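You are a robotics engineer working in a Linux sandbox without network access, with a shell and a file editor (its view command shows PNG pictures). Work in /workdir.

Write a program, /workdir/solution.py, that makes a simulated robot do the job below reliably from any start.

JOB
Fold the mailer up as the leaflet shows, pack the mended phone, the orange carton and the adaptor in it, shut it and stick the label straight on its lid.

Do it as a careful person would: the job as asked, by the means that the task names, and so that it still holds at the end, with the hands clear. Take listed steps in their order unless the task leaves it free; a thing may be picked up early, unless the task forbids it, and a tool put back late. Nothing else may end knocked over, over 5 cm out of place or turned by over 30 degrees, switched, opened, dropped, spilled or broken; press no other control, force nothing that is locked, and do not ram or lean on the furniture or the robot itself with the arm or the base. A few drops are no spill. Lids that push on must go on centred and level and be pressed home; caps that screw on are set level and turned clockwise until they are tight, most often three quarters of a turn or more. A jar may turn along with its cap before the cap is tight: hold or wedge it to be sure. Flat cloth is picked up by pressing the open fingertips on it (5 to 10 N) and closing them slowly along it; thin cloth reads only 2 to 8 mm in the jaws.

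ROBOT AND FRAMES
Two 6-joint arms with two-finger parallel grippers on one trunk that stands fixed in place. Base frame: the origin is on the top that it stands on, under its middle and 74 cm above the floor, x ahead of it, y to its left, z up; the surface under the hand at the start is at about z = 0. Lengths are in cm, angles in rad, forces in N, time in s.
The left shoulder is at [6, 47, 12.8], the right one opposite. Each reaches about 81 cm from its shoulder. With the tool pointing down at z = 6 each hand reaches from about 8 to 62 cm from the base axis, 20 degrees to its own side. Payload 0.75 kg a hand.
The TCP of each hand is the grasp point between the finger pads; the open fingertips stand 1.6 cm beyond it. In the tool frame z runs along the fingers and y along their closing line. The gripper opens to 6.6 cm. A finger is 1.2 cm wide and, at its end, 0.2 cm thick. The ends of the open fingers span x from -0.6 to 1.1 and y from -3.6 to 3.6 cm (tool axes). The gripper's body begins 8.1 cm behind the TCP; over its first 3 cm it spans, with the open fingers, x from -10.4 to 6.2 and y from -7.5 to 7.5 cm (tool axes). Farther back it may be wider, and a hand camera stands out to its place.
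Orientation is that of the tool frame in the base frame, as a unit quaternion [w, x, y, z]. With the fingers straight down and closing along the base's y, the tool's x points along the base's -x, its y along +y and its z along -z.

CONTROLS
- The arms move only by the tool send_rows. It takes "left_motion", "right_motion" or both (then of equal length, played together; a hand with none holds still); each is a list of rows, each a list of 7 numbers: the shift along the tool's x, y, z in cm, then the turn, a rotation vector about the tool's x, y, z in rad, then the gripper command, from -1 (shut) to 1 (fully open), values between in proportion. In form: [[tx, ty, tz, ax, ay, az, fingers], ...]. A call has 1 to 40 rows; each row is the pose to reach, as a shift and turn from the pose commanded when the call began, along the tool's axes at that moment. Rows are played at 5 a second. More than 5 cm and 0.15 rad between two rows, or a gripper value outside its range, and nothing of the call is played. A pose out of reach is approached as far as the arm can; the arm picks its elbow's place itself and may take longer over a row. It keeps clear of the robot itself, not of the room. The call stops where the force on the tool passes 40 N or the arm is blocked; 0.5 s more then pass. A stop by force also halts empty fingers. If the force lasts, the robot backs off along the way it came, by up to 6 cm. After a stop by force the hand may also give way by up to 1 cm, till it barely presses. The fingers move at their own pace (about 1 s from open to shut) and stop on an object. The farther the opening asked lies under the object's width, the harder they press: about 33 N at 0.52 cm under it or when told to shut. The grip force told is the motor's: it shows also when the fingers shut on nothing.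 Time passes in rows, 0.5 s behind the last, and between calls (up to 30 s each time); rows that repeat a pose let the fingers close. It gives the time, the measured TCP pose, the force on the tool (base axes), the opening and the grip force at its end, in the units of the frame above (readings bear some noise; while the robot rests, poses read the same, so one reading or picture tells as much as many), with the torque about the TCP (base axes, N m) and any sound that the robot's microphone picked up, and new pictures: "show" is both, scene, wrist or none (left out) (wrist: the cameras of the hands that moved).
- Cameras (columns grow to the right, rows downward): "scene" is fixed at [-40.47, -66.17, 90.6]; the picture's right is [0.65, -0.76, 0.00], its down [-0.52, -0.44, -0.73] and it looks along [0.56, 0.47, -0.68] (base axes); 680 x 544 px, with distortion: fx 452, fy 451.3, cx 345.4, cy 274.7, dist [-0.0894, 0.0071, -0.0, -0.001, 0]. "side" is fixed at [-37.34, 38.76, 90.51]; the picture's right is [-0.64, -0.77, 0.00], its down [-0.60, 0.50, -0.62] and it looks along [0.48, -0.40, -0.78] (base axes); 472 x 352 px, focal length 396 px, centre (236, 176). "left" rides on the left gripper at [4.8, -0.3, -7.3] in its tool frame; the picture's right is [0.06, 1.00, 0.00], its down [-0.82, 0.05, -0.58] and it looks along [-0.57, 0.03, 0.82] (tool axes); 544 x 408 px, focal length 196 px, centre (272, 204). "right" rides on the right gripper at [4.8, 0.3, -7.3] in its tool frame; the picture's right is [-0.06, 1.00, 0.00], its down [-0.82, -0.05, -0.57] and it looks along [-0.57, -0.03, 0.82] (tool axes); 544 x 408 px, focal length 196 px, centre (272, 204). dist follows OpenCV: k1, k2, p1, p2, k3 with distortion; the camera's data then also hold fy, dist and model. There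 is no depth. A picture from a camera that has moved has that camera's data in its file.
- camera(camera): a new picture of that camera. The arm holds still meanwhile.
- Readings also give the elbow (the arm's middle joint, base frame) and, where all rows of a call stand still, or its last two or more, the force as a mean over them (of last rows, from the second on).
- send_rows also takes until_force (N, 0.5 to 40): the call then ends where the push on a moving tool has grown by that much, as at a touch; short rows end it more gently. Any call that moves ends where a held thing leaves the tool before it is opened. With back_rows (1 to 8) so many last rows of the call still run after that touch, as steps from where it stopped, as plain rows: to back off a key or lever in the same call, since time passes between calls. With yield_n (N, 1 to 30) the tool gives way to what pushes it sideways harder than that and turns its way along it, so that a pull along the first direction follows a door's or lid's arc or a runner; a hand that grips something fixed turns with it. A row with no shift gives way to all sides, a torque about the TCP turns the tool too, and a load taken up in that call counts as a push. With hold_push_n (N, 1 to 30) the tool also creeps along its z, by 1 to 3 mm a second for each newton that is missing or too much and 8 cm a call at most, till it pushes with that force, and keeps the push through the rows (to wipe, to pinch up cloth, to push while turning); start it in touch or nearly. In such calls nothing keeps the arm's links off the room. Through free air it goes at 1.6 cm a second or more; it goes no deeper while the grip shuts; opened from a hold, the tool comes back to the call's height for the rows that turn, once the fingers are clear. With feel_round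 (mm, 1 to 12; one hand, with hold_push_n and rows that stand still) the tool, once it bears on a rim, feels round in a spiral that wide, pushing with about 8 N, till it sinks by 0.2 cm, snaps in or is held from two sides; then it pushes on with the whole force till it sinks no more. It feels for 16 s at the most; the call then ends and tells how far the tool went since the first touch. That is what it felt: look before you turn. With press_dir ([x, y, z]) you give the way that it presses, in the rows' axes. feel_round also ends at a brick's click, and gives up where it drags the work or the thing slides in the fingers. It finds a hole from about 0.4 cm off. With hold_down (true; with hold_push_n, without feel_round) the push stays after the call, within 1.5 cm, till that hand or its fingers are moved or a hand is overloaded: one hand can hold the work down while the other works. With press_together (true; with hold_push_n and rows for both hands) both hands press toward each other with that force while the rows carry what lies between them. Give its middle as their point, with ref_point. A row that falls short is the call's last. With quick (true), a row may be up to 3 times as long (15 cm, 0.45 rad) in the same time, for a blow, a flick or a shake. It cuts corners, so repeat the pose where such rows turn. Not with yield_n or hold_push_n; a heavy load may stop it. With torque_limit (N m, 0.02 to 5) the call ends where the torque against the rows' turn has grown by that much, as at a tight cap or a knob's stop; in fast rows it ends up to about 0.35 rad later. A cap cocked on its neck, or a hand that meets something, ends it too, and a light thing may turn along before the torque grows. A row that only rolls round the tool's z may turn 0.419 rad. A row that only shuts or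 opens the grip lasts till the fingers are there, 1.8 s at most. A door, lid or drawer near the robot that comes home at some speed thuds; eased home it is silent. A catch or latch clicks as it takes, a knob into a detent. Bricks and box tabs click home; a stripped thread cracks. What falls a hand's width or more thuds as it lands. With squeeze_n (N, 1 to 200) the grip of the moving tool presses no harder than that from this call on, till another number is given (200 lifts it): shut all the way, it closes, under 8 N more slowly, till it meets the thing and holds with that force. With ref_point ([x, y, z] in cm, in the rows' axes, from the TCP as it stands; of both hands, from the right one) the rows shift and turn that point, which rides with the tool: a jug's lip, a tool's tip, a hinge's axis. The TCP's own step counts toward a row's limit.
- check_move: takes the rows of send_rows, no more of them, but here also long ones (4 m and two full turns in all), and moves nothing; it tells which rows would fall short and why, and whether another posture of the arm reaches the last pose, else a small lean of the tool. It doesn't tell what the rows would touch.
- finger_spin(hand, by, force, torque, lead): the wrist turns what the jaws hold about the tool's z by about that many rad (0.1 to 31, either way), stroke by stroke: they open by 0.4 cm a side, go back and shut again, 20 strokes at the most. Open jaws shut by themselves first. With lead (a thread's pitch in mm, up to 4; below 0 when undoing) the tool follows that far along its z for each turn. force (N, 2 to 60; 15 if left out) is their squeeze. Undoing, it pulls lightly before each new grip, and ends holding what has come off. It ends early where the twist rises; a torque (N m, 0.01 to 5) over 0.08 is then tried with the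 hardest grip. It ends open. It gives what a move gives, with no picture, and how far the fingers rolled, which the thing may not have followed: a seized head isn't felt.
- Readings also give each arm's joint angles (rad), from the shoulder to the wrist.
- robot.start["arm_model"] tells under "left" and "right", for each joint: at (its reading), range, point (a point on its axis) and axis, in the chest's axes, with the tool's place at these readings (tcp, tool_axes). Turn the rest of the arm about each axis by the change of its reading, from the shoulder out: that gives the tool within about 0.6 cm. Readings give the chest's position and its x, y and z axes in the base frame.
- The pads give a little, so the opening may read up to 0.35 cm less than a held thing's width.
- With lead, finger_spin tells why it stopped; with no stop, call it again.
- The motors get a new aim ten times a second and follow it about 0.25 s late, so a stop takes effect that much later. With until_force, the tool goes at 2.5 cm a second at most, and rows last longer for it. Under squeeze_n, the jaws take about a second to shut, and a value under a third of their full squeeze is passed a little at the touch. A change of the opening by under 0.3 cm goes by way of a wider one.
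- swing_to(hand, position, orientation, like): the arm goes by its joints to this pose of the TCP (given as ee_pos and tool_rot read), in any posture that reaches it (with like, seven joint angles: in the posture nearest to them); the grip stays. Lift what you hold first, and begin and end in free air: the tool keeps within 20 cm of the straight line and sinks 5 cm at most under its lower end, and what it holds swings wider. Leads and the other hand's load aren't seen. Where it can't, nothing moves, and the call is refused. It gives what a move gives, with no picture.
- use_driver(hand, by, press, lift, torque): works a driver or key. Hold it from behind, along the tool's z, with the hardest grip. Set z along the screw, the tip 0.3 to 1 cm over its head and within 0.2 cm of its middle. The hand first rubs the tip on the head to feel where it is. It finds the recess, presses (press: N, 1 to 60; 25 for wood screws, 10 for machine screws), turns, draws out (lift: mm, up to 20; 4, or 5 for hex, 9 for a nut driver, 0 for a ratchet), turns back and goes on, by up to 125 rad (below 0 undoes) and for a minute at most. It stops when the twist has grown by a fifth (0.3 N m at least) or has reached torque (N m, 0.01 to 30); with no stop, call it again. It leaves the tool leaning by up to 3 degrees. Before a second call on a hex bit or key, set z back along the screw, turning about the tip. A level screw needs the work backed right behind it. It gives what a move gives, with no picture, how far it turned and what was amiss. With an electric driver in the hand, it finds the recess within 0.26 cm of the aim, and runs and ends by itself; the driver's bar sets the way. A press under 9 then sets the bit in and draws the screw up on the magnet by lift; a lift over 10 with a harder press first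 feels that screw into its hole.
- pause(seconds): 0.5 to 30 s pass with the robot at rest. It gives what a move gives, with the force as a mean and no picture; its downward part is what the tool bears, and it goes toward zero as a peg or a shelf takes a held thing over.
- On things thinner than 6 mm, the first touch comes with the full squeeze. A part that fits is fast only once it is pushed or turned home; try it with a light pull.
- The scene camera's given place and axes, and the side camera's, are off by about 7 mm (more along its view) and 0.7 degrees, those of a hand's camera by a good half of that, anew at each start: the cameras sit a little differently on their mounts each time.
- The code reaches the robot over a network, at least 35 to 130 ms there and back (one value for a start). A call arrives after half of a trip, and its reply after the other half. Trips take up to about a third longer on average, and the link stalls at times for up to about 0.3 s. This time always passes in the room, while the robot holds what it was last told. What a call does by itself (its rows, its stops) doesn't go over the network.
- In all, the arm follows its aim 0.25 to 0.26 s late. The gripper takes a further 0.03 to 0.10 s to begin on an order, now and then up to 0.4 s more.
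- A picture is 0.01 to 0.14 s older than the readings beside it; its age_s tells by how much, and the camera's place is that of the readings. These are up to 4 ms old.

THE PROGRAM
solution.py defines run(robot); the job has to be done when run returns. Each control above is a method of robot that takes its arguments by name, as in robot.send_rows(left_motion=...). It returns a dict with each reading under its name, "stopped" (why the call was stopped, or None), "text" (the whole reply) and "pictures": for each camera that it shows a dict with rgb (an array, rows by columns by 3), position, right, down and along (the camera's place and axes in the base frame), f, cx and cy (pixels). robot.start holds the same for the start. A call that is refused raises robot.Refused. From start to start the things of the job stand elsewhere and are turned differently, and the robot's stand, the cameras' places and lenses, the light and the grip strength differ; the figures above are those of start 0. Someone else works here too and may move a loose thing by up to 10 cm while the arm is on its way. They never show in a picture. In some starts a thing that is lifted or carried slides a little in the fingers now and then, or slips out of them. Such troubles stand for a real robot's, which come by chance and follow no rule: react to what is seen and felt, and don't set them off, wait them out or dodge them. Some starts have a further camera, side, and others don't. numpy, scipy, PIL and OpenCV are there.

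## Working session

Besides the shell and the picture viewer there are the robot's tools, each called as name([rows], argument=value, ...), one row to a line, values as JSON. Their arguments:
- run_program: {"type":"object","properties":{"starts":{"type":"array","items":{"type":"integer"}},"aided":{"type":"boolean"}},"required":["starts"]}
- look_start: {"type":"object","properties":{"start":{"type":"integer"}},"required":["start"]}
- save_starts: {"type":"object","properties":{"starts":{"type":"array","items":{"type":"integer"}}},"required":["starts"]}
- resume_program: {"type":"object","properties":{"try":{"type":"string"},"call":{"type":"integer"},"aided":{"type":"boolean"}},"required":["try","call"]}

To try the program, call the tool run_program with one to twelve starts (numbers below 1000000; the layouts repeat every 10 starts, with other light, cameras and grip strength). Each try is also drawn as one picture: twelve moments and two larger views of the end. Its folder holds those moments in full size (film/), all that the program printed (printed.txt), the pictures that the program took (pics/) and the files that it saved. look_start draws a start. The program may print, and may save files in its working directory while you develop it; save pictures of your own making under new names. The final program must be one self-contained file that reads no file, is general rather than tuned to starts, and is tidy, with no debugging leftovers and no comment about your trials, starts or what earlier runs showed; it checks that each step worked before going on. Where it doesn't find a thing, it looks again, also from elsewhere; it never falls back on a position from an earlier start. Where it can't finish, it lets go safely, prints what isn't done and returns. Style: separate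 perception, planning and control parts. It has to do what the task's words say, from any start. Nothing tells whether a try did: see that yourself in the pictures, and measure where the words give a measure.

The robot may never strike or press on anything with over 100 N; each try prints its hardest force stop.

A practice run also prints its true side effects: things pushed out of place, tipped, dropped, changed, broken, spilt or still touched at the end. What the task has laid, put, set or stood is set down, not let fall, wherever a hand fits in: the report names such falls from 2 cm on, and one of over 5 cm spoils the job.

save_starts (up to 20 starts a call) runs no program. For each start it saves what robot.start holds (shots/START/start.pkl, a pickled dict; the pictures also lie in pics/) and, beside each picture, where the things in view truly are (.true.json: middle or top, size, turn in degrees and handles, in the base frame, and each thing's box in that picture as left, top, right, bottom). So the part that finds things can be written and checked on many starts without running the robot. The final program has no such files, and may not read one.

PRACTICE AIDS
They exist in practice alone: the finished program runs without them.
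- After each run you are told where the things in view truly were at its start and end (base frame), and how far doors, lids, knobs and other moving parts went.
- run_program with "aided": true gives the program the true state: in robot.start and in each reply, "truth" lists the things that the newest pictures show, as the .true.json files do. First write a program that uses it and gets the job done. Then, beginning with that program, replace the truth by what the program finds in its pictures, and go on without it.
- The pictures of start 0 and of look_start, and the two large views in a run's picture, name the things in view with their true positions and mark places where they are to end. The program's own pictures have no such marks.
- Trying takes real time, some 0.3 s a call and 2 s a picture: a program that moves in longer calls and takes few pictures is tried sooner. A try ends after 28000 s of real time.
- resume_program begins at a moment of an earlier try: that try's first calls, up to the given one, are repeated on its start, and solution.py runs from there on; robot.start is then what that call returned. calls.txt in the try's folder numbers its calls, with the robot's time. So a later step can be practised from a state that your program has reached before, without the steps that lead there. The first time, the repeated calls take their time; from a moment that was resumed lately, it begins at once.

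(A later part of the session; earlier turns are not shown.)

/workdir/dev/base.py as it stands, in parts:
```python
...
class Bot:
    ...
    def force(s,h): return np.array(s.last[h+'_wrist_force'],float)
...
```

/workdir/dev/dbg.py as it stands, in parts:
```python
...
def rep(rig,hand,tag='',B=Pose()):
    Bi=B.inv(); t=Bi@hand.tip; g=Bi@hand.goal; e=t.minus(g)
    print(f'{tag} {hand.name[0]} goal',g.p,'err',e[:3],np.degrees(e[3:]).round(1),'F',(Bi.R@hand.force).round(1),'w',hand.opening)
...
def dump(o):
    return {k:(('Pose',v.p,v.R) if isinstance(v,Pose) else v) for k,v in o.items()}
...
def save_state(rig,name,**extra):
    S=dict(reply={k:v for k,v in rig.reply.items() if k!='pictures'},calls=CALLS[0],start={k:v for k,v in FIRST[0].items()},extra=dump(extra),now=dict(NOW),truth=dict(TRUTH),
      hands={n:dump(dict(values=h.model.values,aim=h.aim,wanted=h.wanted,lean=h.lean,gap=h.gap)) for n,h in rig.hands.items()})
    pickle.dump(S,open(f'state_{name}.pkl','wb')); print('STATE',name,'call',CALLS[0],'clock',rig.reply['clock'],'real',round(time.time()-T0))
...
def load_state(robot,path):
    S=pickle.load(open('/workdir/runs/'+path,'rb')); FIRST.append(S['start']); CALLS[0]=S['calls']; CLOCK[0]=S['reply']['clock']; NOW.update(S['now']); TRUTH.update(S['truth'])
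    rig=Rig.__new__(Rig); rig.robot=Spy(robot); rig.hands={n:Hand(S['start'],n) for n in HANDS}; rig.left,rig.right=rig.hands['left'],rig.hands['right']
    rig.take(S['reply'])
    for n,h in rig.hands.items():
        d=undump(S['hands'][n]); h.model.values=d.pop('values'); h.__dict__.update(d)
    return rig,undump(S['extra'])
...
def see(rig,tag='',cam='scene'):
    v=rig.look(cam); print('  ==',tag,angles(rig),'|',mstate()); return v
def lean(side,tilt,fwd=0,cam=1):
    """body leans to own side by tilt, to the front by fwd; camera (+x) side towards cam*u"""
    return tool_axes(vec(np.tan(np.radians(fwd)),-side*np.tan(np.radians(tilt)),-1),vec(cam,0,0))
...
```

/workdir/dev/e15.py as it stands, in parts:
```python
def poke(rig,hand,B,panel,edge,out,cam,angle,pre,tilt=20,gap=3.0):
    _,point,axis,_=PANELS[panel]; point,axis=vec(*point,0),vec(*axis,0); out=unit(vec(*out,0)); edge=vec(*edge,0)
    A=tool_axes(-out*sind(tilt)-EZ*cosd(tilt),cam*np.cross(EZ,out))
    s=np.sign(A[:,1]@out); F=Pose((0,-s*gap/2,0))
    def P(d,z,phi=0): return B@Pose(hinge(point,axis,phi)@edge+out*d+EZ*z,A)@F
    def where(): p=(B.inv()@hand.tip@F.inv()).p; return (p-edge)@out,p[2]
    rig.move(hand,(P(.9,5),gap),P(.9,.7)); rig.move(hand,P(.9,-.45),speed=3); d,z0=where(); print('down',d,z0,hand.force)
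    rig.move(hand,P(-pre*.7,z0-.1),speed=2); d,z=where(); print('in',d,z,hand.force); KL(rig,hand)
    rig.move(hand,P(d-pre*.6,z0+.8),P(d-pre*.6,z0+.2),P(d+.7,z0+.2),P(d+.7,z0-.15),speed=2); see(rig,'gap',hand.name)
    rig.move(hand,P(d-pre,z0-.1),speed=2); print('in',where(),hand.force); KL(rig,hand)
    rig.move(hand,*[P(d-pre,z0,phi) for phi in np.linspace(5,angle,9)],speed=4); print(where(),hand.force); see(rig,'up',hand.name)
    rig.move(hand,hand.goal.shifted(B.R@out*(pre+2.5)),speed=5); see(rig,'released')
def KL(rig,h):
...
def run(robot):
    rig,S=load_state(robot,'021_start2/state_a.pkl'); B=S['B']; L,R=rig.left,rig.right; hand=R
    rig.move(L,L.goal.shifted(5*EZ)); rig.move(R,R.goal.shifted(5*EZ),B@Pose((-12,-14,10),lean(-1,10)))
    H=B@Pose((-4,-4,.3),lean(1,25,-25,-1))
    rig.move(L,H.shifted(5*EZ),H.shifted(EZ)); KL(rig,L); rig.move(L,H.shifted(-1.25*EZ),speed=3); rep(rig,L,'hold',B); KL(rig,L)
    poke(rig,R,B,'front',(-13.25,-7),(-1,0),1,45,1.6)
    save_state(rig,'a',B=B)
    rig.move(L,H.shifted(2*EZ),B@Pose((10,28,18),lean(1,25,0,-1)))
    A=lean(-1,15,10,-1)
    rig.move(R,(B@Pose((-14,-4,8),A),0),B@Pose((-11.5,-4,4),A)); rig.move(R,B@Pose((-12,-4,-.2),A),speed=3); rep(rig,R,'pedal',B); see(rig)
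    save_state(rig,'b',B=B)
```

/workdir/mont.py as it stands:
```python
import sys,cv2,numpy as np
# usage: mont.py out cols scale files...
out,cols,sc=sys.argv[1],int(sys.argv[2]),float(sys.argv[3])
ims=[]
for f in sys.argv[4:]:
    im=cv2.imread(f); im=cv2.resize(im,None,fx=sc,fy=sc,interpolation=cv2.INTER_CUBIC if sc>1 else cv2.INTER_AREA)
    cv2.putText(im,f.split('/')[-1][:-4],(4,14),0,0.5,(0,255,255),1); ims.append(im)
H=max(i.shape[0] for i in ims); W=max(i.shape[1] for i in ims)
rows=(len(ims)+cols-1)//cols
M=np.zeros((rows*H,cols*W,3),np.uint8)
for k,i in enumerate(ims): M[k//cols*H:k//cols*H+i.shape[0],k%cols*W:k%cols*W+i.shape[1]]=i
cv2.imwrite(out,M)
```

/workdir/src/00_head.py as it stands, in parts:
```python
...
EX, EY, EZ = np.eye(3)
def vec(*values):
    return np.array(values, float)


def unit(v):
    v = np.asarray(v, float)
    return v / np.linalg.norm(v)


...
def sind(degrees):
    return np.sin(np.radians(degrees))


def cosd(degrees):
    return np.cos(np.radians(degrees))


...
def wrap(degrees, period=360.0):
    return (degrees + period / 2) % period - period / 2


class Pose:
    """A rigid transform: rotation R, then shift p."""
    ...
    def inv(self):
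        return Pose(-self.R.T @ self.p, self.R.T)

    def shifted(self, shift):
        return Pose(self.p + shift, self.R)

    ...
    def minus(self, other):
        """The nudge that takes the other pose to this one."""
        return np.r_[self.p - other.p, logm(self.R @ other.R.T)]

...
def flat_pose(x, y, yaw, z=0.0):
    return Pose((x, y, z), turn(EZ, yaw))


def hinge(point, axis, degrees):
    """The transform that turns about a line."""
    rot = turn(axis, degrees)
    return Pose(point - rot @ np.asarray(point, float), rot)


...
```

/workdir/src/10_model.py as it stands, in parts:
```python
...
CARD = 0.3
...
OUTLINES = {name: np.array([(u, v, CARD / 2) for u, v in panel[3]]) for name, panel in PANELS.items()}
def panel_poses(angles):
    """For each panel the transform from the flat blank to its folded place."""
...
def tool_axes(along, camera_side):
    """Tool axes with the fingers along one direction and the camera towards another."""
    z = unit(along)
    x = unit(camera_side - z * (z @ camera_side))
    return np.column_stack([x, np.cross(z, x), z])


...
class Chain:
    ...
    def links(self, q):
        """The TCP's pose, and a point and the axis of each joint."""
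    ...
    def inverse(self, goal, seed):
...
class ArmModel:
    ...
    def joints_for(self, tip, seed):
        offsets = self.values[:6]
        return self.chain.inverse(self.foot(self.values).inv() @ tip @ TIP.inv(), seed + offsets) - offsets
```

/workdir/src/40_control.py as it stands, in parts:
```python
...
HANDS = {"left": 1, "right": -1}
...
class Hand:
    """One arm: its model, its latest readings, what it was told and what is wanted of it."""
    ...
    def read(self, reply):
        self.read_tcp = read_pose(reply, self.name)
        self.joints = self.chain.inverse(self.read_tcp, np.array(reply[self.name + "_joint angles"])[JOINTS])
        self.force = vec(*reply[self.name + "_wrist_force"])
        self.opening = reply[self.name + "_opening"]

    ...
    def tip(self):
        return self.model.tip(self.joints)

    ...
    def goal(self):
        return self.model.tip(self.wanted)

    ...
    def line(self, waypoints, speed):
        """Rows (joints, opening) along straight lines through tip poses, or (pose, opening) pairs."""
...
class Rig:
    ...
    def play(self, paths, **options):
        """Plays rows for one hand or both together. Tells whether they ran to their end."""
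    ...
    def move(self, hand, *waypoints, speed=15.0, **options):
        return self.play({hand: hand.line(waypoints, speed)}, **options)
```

View /workdir/start0/pics/000_scene.png

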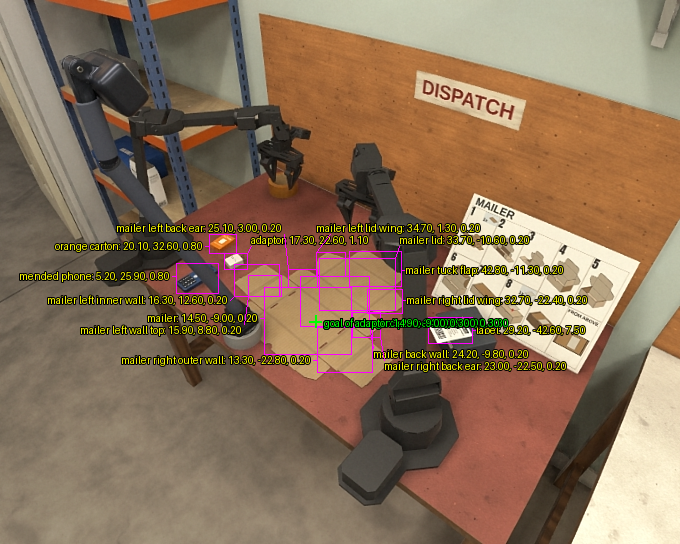

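View /workdir/runs/023_start2/film.png

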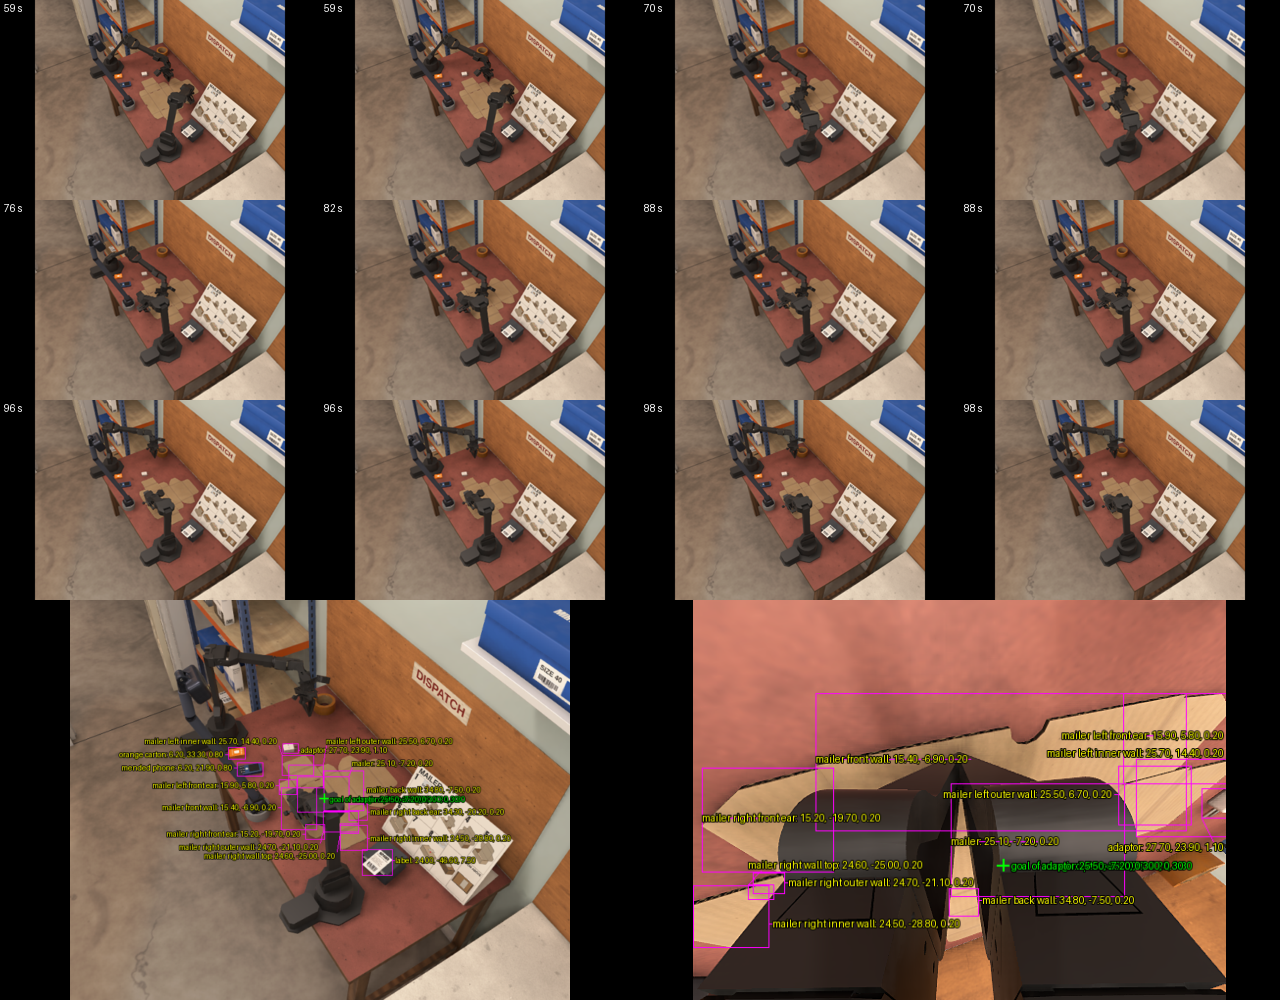

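```bash
cd /workdir && ls pics; ls runs/002_start0/pics runs/003_start4/pics | head -60; cat shots/2/pics/000_scene.true.json | head -c 5000
```

```text
a.png
b.png
runs/002_start0/pics:
000_left.json
000_left.png
000_right.json
000_right.png
000_scene.json
000_scene.png
000_side.json
000_side.png
002_right.json
002_right.png
004_left.json
004_left.png
007_left.json
007_left.png
010_right.json
010_right.png
013_right.json
013_right.png
019_right.json
019_right.png
021_right.json
021_right.png
025_right.json
025_right.png

runs/003_start4/pics:
000_left.json
000_left.png
000_right.json
000_right.png
000_scene.json
000_scene.png
000_side.json
000_side.png
021_right.json
021_right.png
022_left.json
022_left.png
033_right.json
033_right.png
034_side.json
034_side.png
036_right.json
036_right.png
038_right.json
038_right.png
040_right.json
040_right.png
043_right.json
043_right.png
045_right.json
045_right.png
047_right.json
047_right.png
{"time_s": 0.0, "things": [{"name": "mailer", "centre": [19.9, -4.8, 0.2], "size": [20.6, 12.3, 0.3], "yaw": -102.0, "tilt": 0, "foot_top_z": [0.0, 0.3], "box": [293, 242, 355, 304]}, {"name": "mended phone", "centre": [6.2, 21.9, 0.8], "size": [4.8, 11.4, 1.6], "yaw": -108.0, "tilt": 0, "foot_top_z": [0.0, 1.6], "box": [227, 221, 262, 239]}, {"name": "mailer inside", "top": [20.3, -4.9, 0.3], "size": [16.2, 9.6], "yaw": -102.0}, {"name": "orange carton", "centre": [6.2, 33.3, 0.8], "size": [4.6, 6.6, 1.6], "yaw": -110.0, "tilt": 0, "foot_top_z": [0.0, 1.6], "box": [215, 200, 238, 216]}, {"name": "adaptor", "centre": [27.7, 23.9, 1.1], "size": [3.8, 6.4, 2.1], "yaw": -108.0, "tilt": 0, "foot_top_z": [0.0, 2.1], "box": [289, 195, 310, 208]}, {"name": "label", "centre": [24.0, -46.6, 7.5], "size": [6.0, 9.0, 0.0], "yaw": -78.0, "tilt": 0, "foot_top_z":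 [7.4, 7.6], "box": [397, 339, 438, 374]}, {"name": "mailer lid", "centre": [38.7, -8.9, 0.2], "moves": "turns", "axis": [-0.21, -0.98, 0.0], "pivot": [32.9, -7.7, 0.2], "now": -0.0, "shut_open": [90.0, 0.0], "box": [381, 230, 415, 281]}, {"name": "mailer back wall", "centre": [29.4, -6.9, 0.2], "moves": "turns", "axis": [-0.21, -0.98, 0.0], "pivot": [25.9, -6.1, 0.2], "now": -0.0, "shut_open": [90.0, 0.0], "box": [333, 237, 356, 293]}, {"name": "mailer right lid wing", "centre": [36.2, -20.5, 0.2], "handles": [[36.8, -23.5, 0.2]], "moves": "turns", "axis": [-0.98, 0.21, 0.0], "pivot": [36.6, -17.9, 0.2], "now": 0.0, "shut_open": [90.0, 0.0], "box": [380, 275, 414, 296]}, {"name": "mailer right back ear", "centre": [26.6, -19.3, 0.2], "handles": [[25.7, -21.4, 0.2]], "moves": "turns", "axis": [-0.98, 0.21, 0.0], "pivot": [27.4, -16.7, 0.2], "now": 0.0, "shut_open": [90.0, 0.0], "box": [356, 288, 380, 304]}, {"name": "mailer tuck flap", "centre": [47.7, -10.9, 0.2], "handles": [[50.1, -11.4, 0.2]], "moves": "turns", "axis": [-0.21, -0.98, 0.0], "pivot": [44.6, -10.2, 0.2], "now": -0.0, "shut_open": [90.0, 0.0], "box": [393, 228, 432, 273]}, {"name": "mailer left lid wing", "centre": [41.3, 2.6, 0.2], "handles": [[43.1, 5.1, 0.2]], "moves": "turns", "axis": [0.98, -0.21, 0.0], "pivot": [40.5, 0.1, 0.2], "now": 0.0, "shut_open": [90.0, 0.0], "box": [356, 222, 390, 236]}, {"name": "mailer left inner wall", "centre": [24.6, 16.3, 0.2], "handles": [[25.1, 18.9, 0.2]], "moves": "turns", "axis": [0.98, -0.21, 0.0], "pivot": [23.8, 12.9, 0.2], "now": 0.0, "shut_open": [90.0, 0.0], "box": [283, 210, 324, 234]}, {"name": "mailer right outer wall", "centre": [17.0, -18.4, 0.2], "moves": "turns", "axis": [-0.98, 0.21, 0.0], "pivot": [17.7, -14.9, 0.2], "now": 0.0, "shut_open": [90.0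, 0.0], "box": [314, 293, 356, 324]}, {"name": "mailer left back ear", "centre": [32.0, 5.6, 0.2], "handles": [[32.1, 7.8, 0.2]], "moves": "turns", "axis": [0.98, -0.21, 0.0], "pivot": [31.6, 2.8, 0.2], "now": 0.0, "shut_open": [90.0, 0.0], "box": [328, 225, 354, 242]}, {"name": "mailer left wall top", "centre": [23.7, 12.5, 0.2], "moves": "turns", "axis": [0.98, -0.21, 0.0], "pivot": [23.7, 12.2, 0.2], "now": 0.0, "shut_open": [90.0, 0.0], "box": [288, 224, 325, 235]}]}
```

```bash
cd /workdir && python3 mont.py pics/a.png 3 1 runs/002_start0/pics/0{02,10,13,19,21,25}_right.png
```

```text
(no output)
```

View /workdir/pics/a.png

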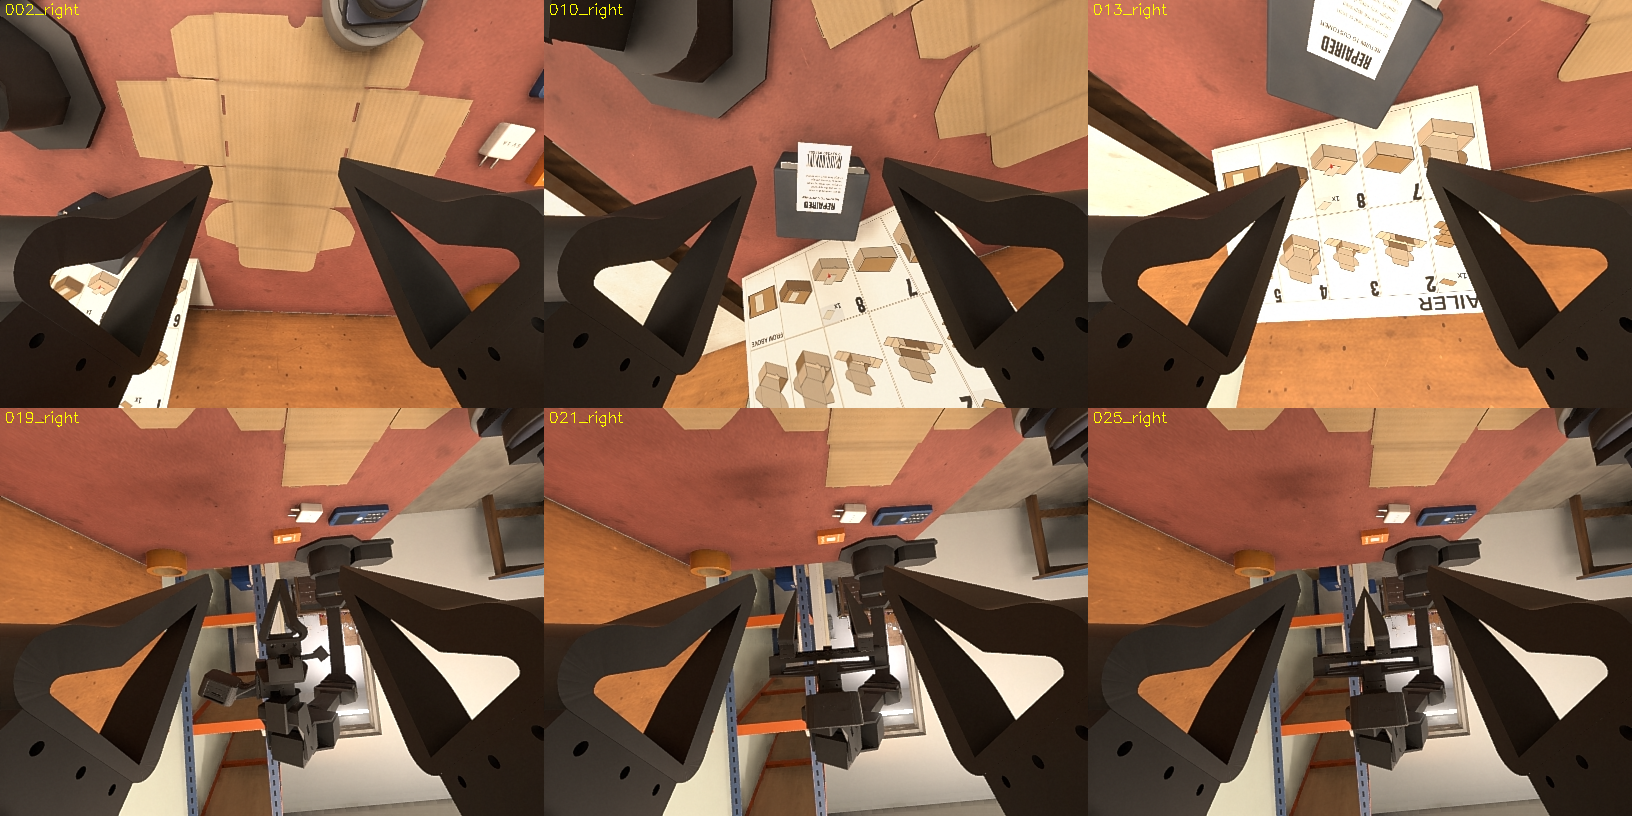

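```bash
cd /workdir && cat > /tmp/z.py <<'E'
import cv2,json,numpy as np
ims=[]
for n in('019','021','025'):
    im=cv2.imread(f'runs/002_start0/pics/{n}_right.png')[160:390,180:370]
    im=(255*(im/255.)**0.55).astype(np.uint8)
    ims.append(cv2.resize(im,None,fx=3,fy=3,interpolation=cv2.INTER_CUBIC))
cv2.imwrite('pics/a.png',np.hstack(ims))
print(open('runs/002_start0/pics/019_right.json').read()[:600])
E
python3 /tmp/z.py; grep -n "" runs/002_start0/printed.txt | tail -20 | cut -c1-250; python3 -c "import mujoco" 
```

```text
{"position": [24.73, -14.68, 22.78], "right": [-0.9984, 0.0352, 0.0454], "down": [0.0485, 0.0933, 0.9944], "along": [0.0307, 0.995, -0.0948], "f": 196.1, "cx": 272.0, "cy": 204.0, "age_s": 0.028}
39:right_finger_force: 0.1
40:right_joint angles: [1.414, 0.115, 0.0, 1.388, 0.002, 1.667, 1.408]
41:right_elbow: [7.5, -37.8, 41.91]
42:right joints allow a turn about the tool's z of: [1.571, -4.363]
43:chest position: [-0.0, 0.01, 12.81]
44:chest axes: [[1.0, 0.0, 0.0], [0.0, 1.0, 0.0], [0.0, 0.0, 1.0]]
45:['stopped', 'text', 'clock', 'left_ee_pos', 'left_tool_rot', 'left_wrist_force', 'left_moment', 'left_opening', 'left_finger_force', 'left_joint angles', 'left_elbow', 'right_ee_pos', 'right_tool_rot', 'right_wrist_force', 'right_moment', 'right_o
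46: right cmd [12. -9. 25.] err [ 0.04  0.29 -1.01] rot [-1.6   0.34  0.23] F [ 2.3 13.2  5. ] open 6.59 t 2.5
47:3.4691710472106934
48: left cmd [30. 22. 22.] err [ 0.21 -0.02 -0.83] rot [ 1.03  1.03 -0.23] F [ 8.7 -7.8  4.5] open 6.59 t 3.6
49:4.970158338546753
50: left cmd [15. 26. 16.] err [ 0.05 -0.01 -0.24] rot [0.92 0.57 0.11] F [ 2.5 -7.   3.5] open 6.59 t 5.4
51: right cmd [ 26. -30.  28.] err [ 0.17  0.25 -0.49] rot [-0.57  0.8   0.  ] F [4.2 4.8 0.9] open 6.59 t 7.8
52: right cmd [ 24. -40.  22.] err [ 0.14  0.07 -0.21] rot [-0.1  0.5  0.2] F [5.9 2.2 3.5] open 6.59 t 9.2
53: right cmd [ 32. -44.  22.] err [-0.11  0.1  -0.33] rot [ 0.12  1.02 -0.33] F [6.  1.3 4.4] open 6.59 t 10.8
54: right cmd [25. -6. 22.] err [ 0.   -0.03 -0.34] rot [-0.6  -0.32  0.12] F [-0.8 -1.4  3.1] open 6.59 t 17.7
55: left cmd [25. 12. 20.] err [-0.18  0.23 -0.77] rot [0.8  0.46 0.11] F [-5.1  9.5 -4.5] open 6.59 t 19.5
56: left cmd [25. 12. 20.] err [-0.09  0.16 -0.7 ] rot [0.89 0.41 0.32] F [-2.9  5.  -3.1] open 6.59 t 22.5
57: left cmd [25. 12. 20.] err [-0.08  0.15 -0.68] rot [ 0.81  0.49 -0.  ] F [-2.4  4.1 -3.1] open 0.0 t 24.9
58:31.780660152435303
```

View /workdir/pics/a.png

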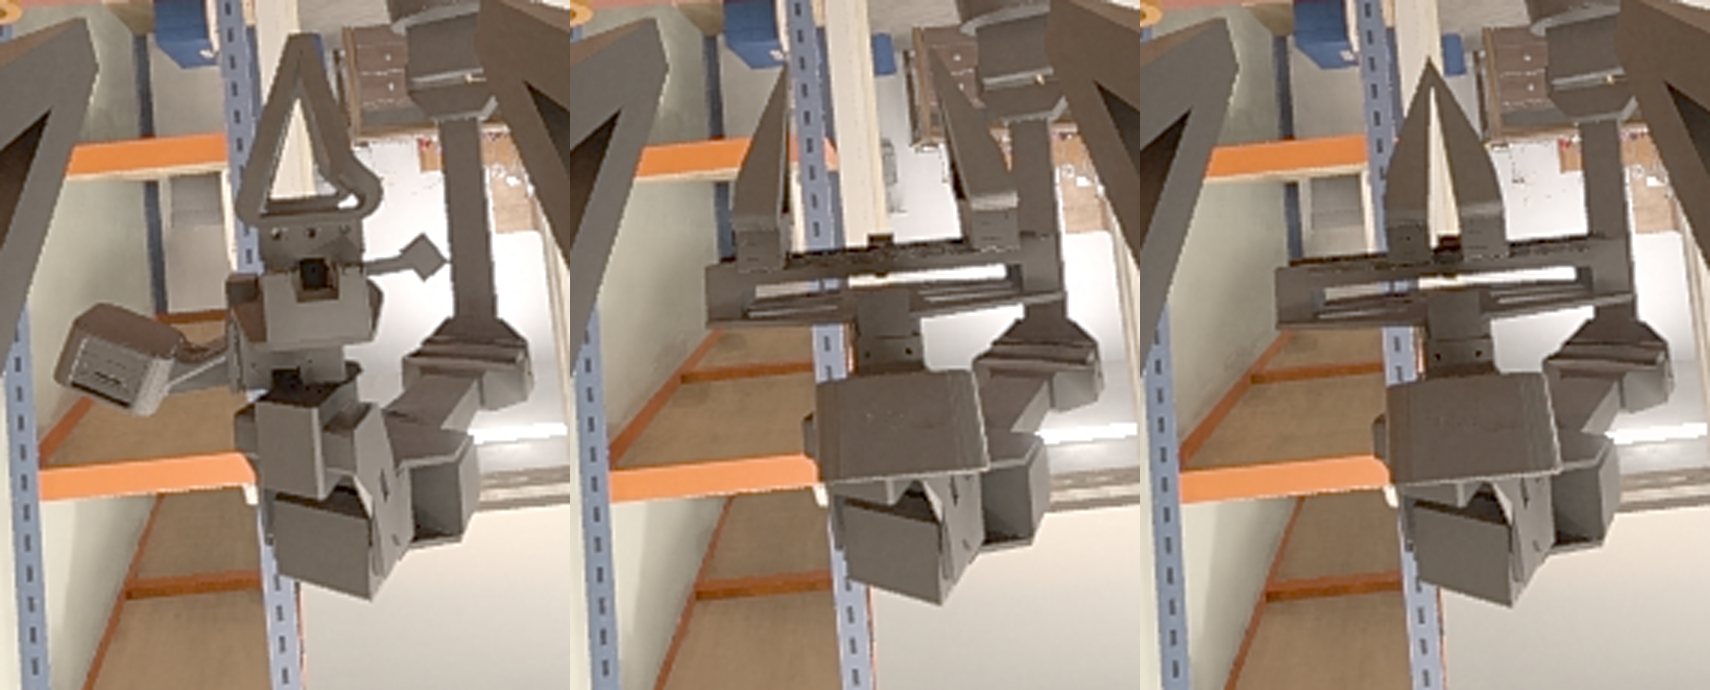

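```bash
cd /workdir && cat > dev/col.py <<'E'
from scipy.spatial import ConvexHull, cKDTree
def _surf(P,step=.35):
    P=np.array(P,float); out=[]
    for a,b,c in P[ConvexHull(P).simplices]:
        n=int(max(np.linalg.norm(b-a),np.linalg.norm(c-a),np.linalg.norm(c-b))/step)+1
        i,j=np.meshgrid(np.arange(n+1),np.arange(n+1)); m=i+j<=n
        out.append(a+np.outer(i[m]/n,b-a)+np.outer(j[m]/n,c-a))
    X=np.vstack(out); return X[np.unique(np.round(X/(step*.5)).astype(int),axis=0,return_index=True)[1]]
def _loft(*secs): return [(x,y,-d) for d,x0,x1,y0,y1 in secs for x in(x0,x1) for y in(y0,y1)]
FING=[_loft((0,-.5,.5,0,.23),(5.8,-2.3,1.9,.42,2.2),(8,-2.8,2.4,.58,2.6)),_loft((5.8,0,2.4,.42,2.2),(6.7,0,3.3,.5,2.5),(8,0,2.8,.58,2.6)),_loft((8,-2,2.4,.6,2.5),(9.75,-2,2.4,.6,2.5))]
BODY=[_loft((9.75,-2.2,2.6,-7.5,7.5),(12.7,-2.2,3.2,-7.5,7.5)),_loft((9.75,-3.3,3.2,-2,2),(25,-3.3,3.3,-2.6,2.6)),_loft((8.7,4.6,5.6,-1,1),(9.7,2,6.2,-1,1),(10.7,4.6,5.6,-1,1)),
      _loft((11.7,-9.8,-8,-2.3,2.3),(13,-10.6,-3,-2.3,2.3),(15.5,-10.6,-3,-2.3,2.3),(16.5,-8,-6,-2.3,2.3))]
_F=np.vstack([_surf(p,.25) for p in FING]); _B=np.vstack([_surf(p,.5) for p in BODY])
def cloud(gap):
    f=_F+[0,gap/2,0]; f=np.vstack([f,f*[1,-1,1]])
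    return dict(tip=f[f[:,2]>-1.5],fing=f[f[:,2]<=-1.5],body=_B)
def poly_dist(X,O):
    p=X[:,:2]; d=np.full(len(p),1e9); ins=np.zeros(len(p),bool)
    for a,b in zip(O[:,:2],np.roll(O[:,:2],-1,0)):
        e=b-a; t=np.clip((p-a)@e/(e@e),0,1); d=np.minimum(d,np.linalg.norm(p-a-t[:,None]*e,axis=1))
        if a[1]!=b[1]: ins^=((a[1]>p[:,1])!=(b[1]>p[:,1]))&(p[:,0]<a[0]+(p[:,1]-a[1])*e[0]/e[1])
    dz=np.abs(X[:,2]-CARD/2)-CARD/2
    return np.where(ins,dz,np.hypot(d,np.maximum(dz,0)))
def clear(T,gap,ang,other=None,B=None,parts=('tip','fing','body')):
    """T: tip pose in the mailer frame"""
    P=panel_poses(ang); C=cloud(gap); s=[]
    for k in parts:
        X=T@C[k]; d={n:poly_dist(P[n].inv()@X,OUTLINES[n]).min() for n in P}; d['table']=X[:,2].min()
        if B is not None: d['pole']=np.hypot(*(B@X)[:,:2].T).min()-4.7
        if other is not None: d['OTHER']=cKDTree(other[0]@np.vstack(list(cloud(other[1]).values()))).query(X[::3])[0].min()
        n=sorted(d,key=d.get)[:2]; s.append(f'{k}: '+' '.join(f'{m} {d[m]:.1f}' for m in n))
    return ' | '.join(s)
def draw(ang,hands,eye=(-45,-35,40),at=(0,0,6),size=420,f=700):
    eye,at=vec(*eye),vec(*at); z=unit(at-eye); x=unit(np.cross(z,EZ)); R=np.c_[x,np.cross(z,x),z]
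    im=np.full((size,size,3),255,np.uint8); zb=np.full((size,size),1e9); G=np.stack(np.meshgrid(np.arange(size),np.arange(size)),-1)
    rays=np.dstack([(G-size/2)/f,np.ones((size,size))])
    def face(X,col):
        L=(X-eye)@R; px=L[:,:2]/L[:,2:]*f+size/2; m=np.zeros((size,size),np.uint8); cv2.fillPoly(m,[px.round().astype(np.int32)],1); cv2.polylines(m,[px.round().astype(np.int32)],True,2 if len(X)>3 else 1)
        n=np.cross(L[1]-L[0],L[2]-L[0]); n/=np.linalg.norm(n)+1e-9; i=m>0; dd=np.full((size,size),1e9); dd[i]=np.clip((L[0]@n)/(rays[i]@n+1e-9),L[:,2].min(),L[:,2].max()); i&=dd<zb
        zb[i]=dd[i]; im[i]=np.array(col)*(.45+.55*abs(n@unit((.3,.5,.8)))); im[i&(m==2)]=0
    for n,P in panel_poses(ang).items(): face(P@OUTLINES[n],(130,190,240))
    for (T,gap),col in zip(hands,((230,140,140),(140,220,140))):
        for S in BODY+[(np.array(p)+[0,gap/2,0])*[1,s,1] for p in FING for s in(1,-1)]:
            S=np.array(S,float)
            for t in ConvexHull(S).simplices: face(T@S[t],col)
    return im
E
cat > off.py <<'E'
import glob,pickle
exec(''.join(open(f).read() for f in sorted(glob.glob('/workdir/src/[0-4]*.py'))+['/workdir/dev/dbg.py','/workdir/dev/col.py']))
START=pickle.load(open('/workdir/shots/2/start.pkl','rb'))
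HH={n:Hand(START,n) for n in HANDS}
def ik(n,T):
    h=HH[n]; best=None
    for roll in(0,2,-2):
        q=h.model.joints_for(T,h.joints*[1,1,1,0,1,0]+[0,0,0,0,0,roll]); q=np.r_[q[:3],wrap(q[3],2*np.pi),q[4],wrap(q[5],2*np.pi)]
        m=np.minimum(q-h.chain.limits[:,0],h.chain.limits[:,1]-q).min()-10*np.abs(h.model.tip(q).minus(T)).max()
        if best is None or m>best[1]+1e-3: best=q,m
    return best
E
cat mk.sh; python3 - <<'E'
exec(open('off.py').read())
print(HH['left'].chain.limits, len(_F),len(_B))
B=flat_pose(23,-6,0)
H=Pose((-3,-6,.3),lean(1,25,-25,-1)); A=tool_axes(vec(1,0,0)*sind(20)-EZ*cosd(20),np.cross(EZ,vec(-1,0,0)))
print(A); T=Pose((-4,-7,6),A)
print(clear(H,0,dict(front=112),(T,3),B)); print(ik('left',B@H),ik('right',B@T))
cv2.imwrite('pics/a.png',np.hstack([draw(dict(front=112),[(H,0),(T,3)],eye=e) for e in((-45,-35,40),(0,-70,8))]))
E
```

```text
#!/bin/bash
cd /workdir; cat src/[0-5]*.py dev/dbg.py "$@" > solution.py; python3 -c "compile(open('solution.py').read(),'s','exec')"
[[-3.05  3.05]
 [-1.82  1.22]
 [ 0.03  3.11]
 [-3.05  3.05]
 [-1.83  2.2 ]
 [-3.05  3.05]] 5606 7854
[[ 0.   -0.94  0.34]
 [-1.   -0.    0.  ]
 [ 0.   -0.34 -0.94]]
tip: base -0.1 table 0.0 | fing: front -0.1 base 0.6 | body: OTHER 0.9 front 1.8
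(array([1.15, 0.88, 1.  , 0.61, 1.11, 0.82]), np.float64(0.34494716551104354)) (array([ 1.41,  0.11,  2.01, -0.41,  1.  ,  0.06]), np.float64(1.09332545742124))
```

View /workdir/pics/a.png

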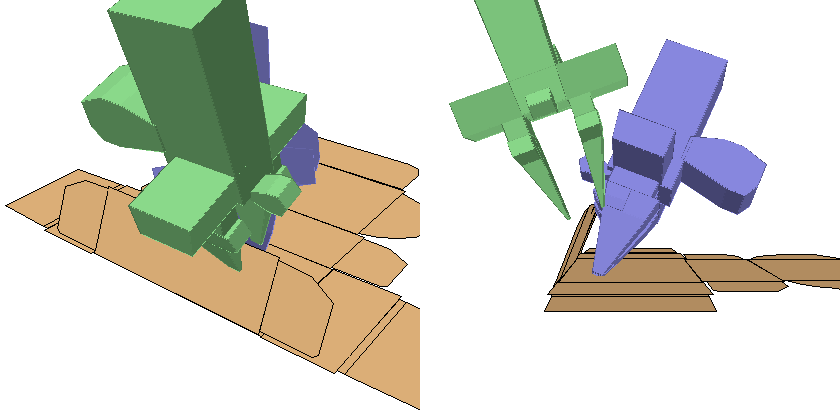

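```bash
cd /workdir && cat > dev/e16.py <<'E'
LOG=[]
def log(rig):
    for h in rig.hands.values():
        LOG.append((h.name,h.chain.inverse(h.aim,h.wanted),h.joints.copy(),h.force.copy(),vec(*rig.reply[h.name+'_moment'])))
    pickle.dump(LOG,open('log.pkl','wb'))
def run(robot):
    rig,S=load_state(robot,'021_start2/state_a.pkl'); B=S['B']; L,R=rig.left,rig.right; hand=R
    def mv(h,*w,**k): rig.move(h,*w,**k); log(rig)
    mv(L,L.goal.shifted(5*EZ)); mv(R,R.goal.shifted(5*EZ),B@Pose((-12,-14,10),lean(-1,10)))
    H=B@Pose((-4,-6,.3),lean(1,25,-30,-1))
    mv(L,H.shifted(5*EZ),H.shifted(EZ)); mv(L,H.shifted(-1.0*EZ),speed=3); mv(L,H.shifted(-1.8*EZ),speed=3); rep(rig,L,'hold',B)
    point,axis=vec(-6.15,0,0),EY; out=-EX; edge=vec(-13.25,-6,0); tilt=20; gap=2.5; pre=2.6
    A=tool_axes(-out*sind(tilt)-EZ*cosd(tilt),np.cross(EZ,out))
    s=np.sign(A[:,1]@out); F=Pose((0,-s*gap/2,0))
    def P(d,z,phi=0): return B@Pose(hinge(point,axis,phi)@edge+out*d+EZ*z,A)@F
    def where(): p=(B.inv()@hand.tip@F.inv()).p; return (p-edge)@out,p[2]
    mv(hand,(P(.9,5),gap),P(.9,.7)); mv(hand,P(.9,-.45),speed=3); d,z0=where(); print('down',d,z0,hand.force)
    mv(hand,P(-.9,z0-.1),speed=2); d,z=where(); print('in',d,z,hand.force)
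    rig.play({R:R.line([P(d-pre,z0-.1)],2),L:L.line([L.goal.shifted(B.R@out*1.8)],2)}); log(rig); print('in2',where(),hand.force); rep(rig,L,'hold',B)
    for a,b in((3,12),(16,28),(33,48)):
        mv(hand,*[P(d-pre,z0,phi) for phi in np.linspace(a,b,3)],speed=4); print(where(),hand.force); see(rig,'up',hand.name); rep(rig,L,'hold',B)
    rig.play({R:R.line([R.goal.shifted(B.R@out*(pre+2.5))],5),L:L.line([H.shifted(-1.8*EZ)],2)}); log(rig); see(rig,'released')
    save_state(rig,'a',B=B)
    mv(L,H.shifted(2*EZ),B@Pose((10,28,18),lean(1,25,0,-1)))
    A=lean(-1,15,10,-1)
    mv(R,(B@Pose((-14,-4,8),A),0),B@Pose((-11.5,-4,4),A)); mv(R,B@Pose((-12,-4,-.2),A),speed=3); rep(rig,R,'pedal',B); see(rig)
    save_state(rig,'b',B=B)
E
./mk.sh dev/e16.py
```

```text
(no output)
```

resume_program(try="021_start2", call=29, aided=true)

```text
start 2: the program ran to its end; ended at 99 s after 21 calls; force stops 0; side effects: send box front is still touched; picture: runs/024_start2/film.png
truly, at the start (base frame, cm): mailer middle [19.9, -4.8, 0.2], turned -102.0 degrees; mended phone middle [6.2, 21.9, 0.8], turned -108.0 degrees; mailer inside top [20.3, -4.9, 0.3], turned -102.0 degrees; orange carton middle [6.2, 33.3, 0.8], turned -110.0 degrees; adaptor middle [27.7, 23.9, 1.1], turned -108.0 degrees; label middle [24.0, -46.6, 7.5], turned -78.0 degrees; mailer lid middle [38.7, -8.9, 0.2], turned to -0.0 degrees (shut 90.0, open 0.0); mailer back wall middle [29.4, -6.9, 0.2], turned to -0.0 degrees (shut 90.0, open 0.0); mailer right lid wing middle [36.2, -20.5, 0.2], turned to 0.0 degrees (shut 90.0, open 0.0); mailer right back ear middle [26.6, -19.3, 0.2], turned to 0.0 degrees (shut 90.0, open 0.0); mailer tuck flap middle [47.7, -10.9, 0.2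], turned to -0.0 degrees (shut 90.0, open 0.0); mailer left lid wing middle [41.3, 2.6, 0.2], turned to 0.0 degrees (shut 90.0, open 0.0); mailer left inner wall middle [24.6, 16.3, 0.2], turned to 0.0 degrees (shut 90.0, open 0.0); mailer right outer wall middle [17.0, -18.4, 0.2], turned to 0.0 degrees (shut 90.0, open 0.0); mailer left back ear middle [32.0, 5.6, 0.2], turned to 0.0 degrees (shut 90.0, open 0.0); mailer left wall top middle [23.7, 12.5, 0.2], turned to 0.0 degrees (shut 90.0, open 0.0)
truly, at the end (base frame, cm): mailer middle [25.7, -7.1, 0.2], turned -92.0 degrees; mended phone middle [6.2, 21.9, 0.8], turned -108.0 degrees; mailer inside top [26.1, -7.1, 0.3], turned -92.0 degrees; orange carton middle [6.2, 33.3, 0.8], turned -110.0 degrees; adaptor middle [27.7, 23.9, 1.1], turned -108.0 degrees; label middle [24.0, -46.6, 7.5], turned -78.0 degrees; mailer front wall middle [16.0, -6.8, 0.2], turned to -0.0 degrees (shut 90.0, open 0.0); mailer right front ear middle [15.7, -19.5, 0.2], turned to 0.0 degrees (shut 90.0, open 0.0); mailer right outer wall middle [25.2, -21.0, 0.2], turned to 0.0 degrees (shut 90.0, open 0.0); mailer left front ear middle [16.6, 6.0, 0.2], turned to 0.2 degrees (shut 90.0, open 0.0); mailer right wall top middle [25.1, -24.9, 0.2], turned to 0.0 degrees (shut 90.0, open 0.0); mailer right inner wall middle [25.0, -28.7, 0.2], turned to 0.0 degrees (shut 90.0, open 0.0); mailer left outer wall middle [26.2, 6.8, 0.2], turned to 0.2 degrees (shut 90.0, open 0.0); mailer back wall middle [35.4, -7.4, 0.2], turned to -0.0 degrees (shut 90.0, open 0.0); mailer left inner wall middle [26.4, 14.5, 0.2], turned to 0.0 degrees (shut 90.0, open 0.0); mailer right back ear middle [34.8, -20.2, 0.2], turned to 0.1 degrees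 (shut 90.0, open 0.0)
truly, parts that move: mailer lid turns from 90 (shut) to 0 (open) degrees: -0 at the start, -0 to -0 on the way, 0 at the end; mailer back wall turns from 90 (shut) to 0 (open) degrees: -0 at the start, -0 to -0 on the way, -0 at the end; mailer right lid wing turns from 90 (shut) to 0 (open) degrees: 0 at the start, 0 to 0 on the way, -0 at the end; mailer right back ear turns from 90 (shut) to 0 (open) degrees: 0 at the start, 0 to 0.1 on the way, 0.1 at the end; mailer tuck flap turns from 90 (shut) to 0 (open) degrees: -0 at the start, -0 to -0 on the way, -0 at the end; mailer left lid wing turns from 90 (shut) to 0 (open) degrees: 0 at the start, 0 to 0 on the way, 0 at the end; mailer left inner wall turns from 90 (shut) to 0 (open) degrees: 0 at the start, 0 to 0 on the way, 0 at the end; mailer right outer wall turns from 90 (shut) to 0 (open) degrees: 0 at the start, 0 to 0.1 on the way, 0 at the end
hold l goal [-4.  -6.  -1.5] err [-0.11 -0.28  1.67] [-1.1  1.1 -0.2] F [-1.8 11.3 18.1] w 0.0
down 0.8825279495083738 -0.1875248101236956 [-2.  -0.5 11.7]
in 0.060992008110853035 -0.17884171453483555 [-5.1  9.   1.2]
in2 (np.float64(-0.5192994906236095), np.float64(-0.12934066131776178)) [-10.6   8.5  -1.7]
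hold l goal [-5.8 -6.  -1.5] err [ 1.88 -0.18  1.74] [-2.1 -0.5  1.6] F [ 12.5 -17.1   4.4] w 0.0
(np.float64(-2.7973302089520544), np.float64(1.3178012826345058)) [ 0.9 -0.3 -7.1]
  == up  | mailer [25.7, -7.1, 0.2] -2.0 tilt 0
hold l goal [-5.8 -6.  -1.5] err [ 1.85 -0.17  1.73] [-2.1 -0.5  1.7] F [ 10.7 -14.4   4.8] w 0.0
(np.float64(-3.2715613805277908), np.float64(3.227980136174465)) [ 0.2  0.2 -8. ]
  == up  | mailer [25.7, -7.1, 0.2] -2.0 tilt 0
hold l goal [-5.8 -6.  -1.5] err [ 1.84 -0.16  1.73] [-2.1 -0.5  1.7] F [  9.7 -11.5   4.5] w 0.0
(np.float64(-4.7987740726260935), np.float64(5.159642653182675)) [ 0.1 -0.1 -7.9]
  == up  | mailer [25.7, -7.1, 0.2] -2.0 tilt 0
hold l goal [-5.8 -6.  -1.5] err [ 1.83 -0.14  1.73] [-2.  -0.5  1.6] F [  9.  -11.2   4.8] w 0.0
  == released  | mailer [25.7, -7.1, 0.2] -2.0 tilt 0
STATE a call 46 clock 88.2 real 51
pedal r goal [-12.   -4.   -0.2] err [0.15 0.06 0.36] [ 0.3 -0.3  0.1] F [-1.  -3.6 13.9] w 0.0
  ==   | mailer [25.7, -7.1, 0.2] -2.0 tilt 0
STATE b call 50 clock 98.7 real 64
```

```bash
cd /workdir && python3 - <<'E'
exec(open('off.py').read())
LOG=pickle.load(open('runs/024_start2/log.pkl','rb'))
for n in HANDS:
    D=[];T=[]
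    for name,qa,q,F,M in LOG:
        if name!=n: continue
        pose,pts,ax=HH[n].chain.links(q)
        tau=np.cross(ax,(pose.p-pts)/100)@F+ax@M
        D.append(q-qa);T.append(tau)
        print(n[0],((q-qa)*1000).round(1),tau)
    D=np.array(D);T=np.array(T)
    for j in range(6):
        A=np.c_[D[:,j],np.ones(len(D))]; c=np.linalg.lstsq(A,T[:,j],rcond=None)[0]; print(j,c,(A@c-T[:,j]).std().round(2))
E
ls runs/024_start2/pics
```

```text
l [ 2.9 38.4 16.9  2.2 -9.8  3.3] [-0.33  2.98  1.28 -0.14 -0.45  0.05]
l [ 3.2 36.5 14.3  0.4 -6.7  3. ] [-0.69  2.92  1.19 -0.3  -0.5   0.  ]
l [-0.9 10.1 -4.6 -7.4  9.9  6.6] [-0.43 -2.43 -1.65  0.32 -0.34 -0.05]
l [ -3.6   0.5 -12.4   5.1  20.3   5.8] [-0.18 -6.56 -2.79  1.08  0.98 -0.01]
l [ -5.8  -7.  -19.6  13.5  31.1   9.3] [-0.63 -9.53 -3.17  1.31  2.38 -0.02]
l [ -5.9  -6.7 -19.4  14.8  29.5   8.1] [-0.11 -9.4  -3.18  1.39  2.31 -0.01]
l [ -5.8  -6.2 -20.5  14.7  29.9   8.5] [ 0.16 -9.09 -3.19  1.47  2.13 -0.  ]
l [ -6.3  -7.1 -17.9  17.1  27.5   5.7] [-0.22 -9.16 -3.11  1.36  2.22 -0.01]
l [-31.   20.2 -12.8   2.    3.9  -1.9] [-4.13 -4.61 -5.97  0.7  -3.95 -0.02]
l [-30.8  18.3  -8.7   2.6   1.5  -1.4] [-3.63 -4.64 -5.51  0.79 -3.44 -0.01]
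l [-30.7  17.6  -7.3   2.8   0.9  -1.8] [-3.6  -4.18 -4.75  0.63 -2.91 -0.  ]
l [-30.2  18.   -8.8   1.1   2.8   0.3] [-3.27 -4.27 -4.68  0.7  -2.78  0.05]
l [-0.2 -8.5 -2.4 10.1 11.9  6.7] [ 0.29 -7.9  -2.62  1.27  1.96 -0.  ]
l [ 1.5 22.2  0.9 -3.6 -0.7  6. ] [-0.99  0.22 -3.2   0.37 -2.51  0.03]
l [ 0.7 20.   4.5 -2.2  0.6  2.7] [-0.75  0.75 -2.29  0.15 -2.06 -0.01]
l [ 0.4 19.1  5.3 -2.2  0.9  2.6] [-0.63  0.35 -2.36  0.28 -1.89  0.03]
0 [104.43  -0.27] 0.57
1 [262.36  -7.07] 1.62
2 [116.92  -2.2 ] 1.4
3 [62.72  0.43] 0.31
4 [129.54  -1.8 ] 1.39
5 [-1.52  0.01] 0.02
r [ 0.9 28.7 15.  -4.1 -6.9  6.6] [-0.02  2.85  1.57 -0.07 -0.28  0.07]
r [-10.2  16.6   1.7   8.6  -6.4 -14.3] [-0.02 -0.21 -2.7   0.2  -1.92  0.04]
r [-7.  11.5  8.   4.3 -4.5 -9. ] [-0.3  -0.09 -2.19 -0.03 -1.59  0.04]
r [-7.2 11.   8.8  4.4 -4.8 -9.3] [-0.21  0.   -1.69  0.   -1.3   0.03]
r [-6.9 10.5  9.1  4.3 -4.7 -9. ] [-0.09  0.13 -1.41  0.04 -1.2   0.02]
r [-2.1  0.7 -0.4  6.4  6.  -7.6] [ 0.23 -1.54 -1.84 -0.14 -0.16  0.09]
r [ -1.4  -2.9  -1.    5.3   8.6 -10.6] [ 0.5  -3.62 -2.05 -0.07  0.58  0.04]
r [26.8 20.2  0.2 10.4  0.5  1.4] [ 2.28 -1.08 -3.47  0.23 -1.66 -0.07]
r [50.8 15.9  1.9 23.7 -3.   5. ] [ 4.18 -0.03 -2.6   1.29 -1.94  0.01]
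r [-3.5 24.  16.3  4.1 -4.1 -0.5] [-0.33  2.22  1.47  0.37 -0.32  0.09]
r [ 4.2 28.1  9.1  2.2  1.5  1.8] [ 0.11  2.51  1.62  0.29 -0.44 -0.05]
r [ 2.8 26.9 11.4  3.8 -0.9 -2. ] [ 0.07  2.53  1.81  0.32 -0.33 -0.02]
r [-1.8  4.8 12.6  2.8 -3.  -0.9] [-0.34  0.77  3.57  0.36  1.61 -0.06]
r [-1.1  3.2 12.5  2.2 -3.6  1.5] [-0.61  0.35  2.37  0.03  1.15 -0.06]
r [ 5.5 -0.8  5.1  5.1 -0.9  5.8] [-0.01 -1.88 -2.04  0.03 -0.34  0.12]
r [-3.5 -6.6  0.3 -0.4  8.8 -4.8] [ 0.06 -4.26 -1.87 -0.06  0.4   0.03]
0 [75.08  0.13] 0.36
1 [153.98  -1.93] 1.04
2 [310.67  -2.74] 1.24
3 [45.05 -0.06] 0.21
4 [78.7 -0.4] 0.96
5 [-1.12  0.02] 0.06
040_scene.json
040_scene.png
054_right.json
054_right.png
056_right.json
056_right.png
058_right.json
058_right.png
060_scene.json
060_scene.png
065_scene.json
065_scene.png
```

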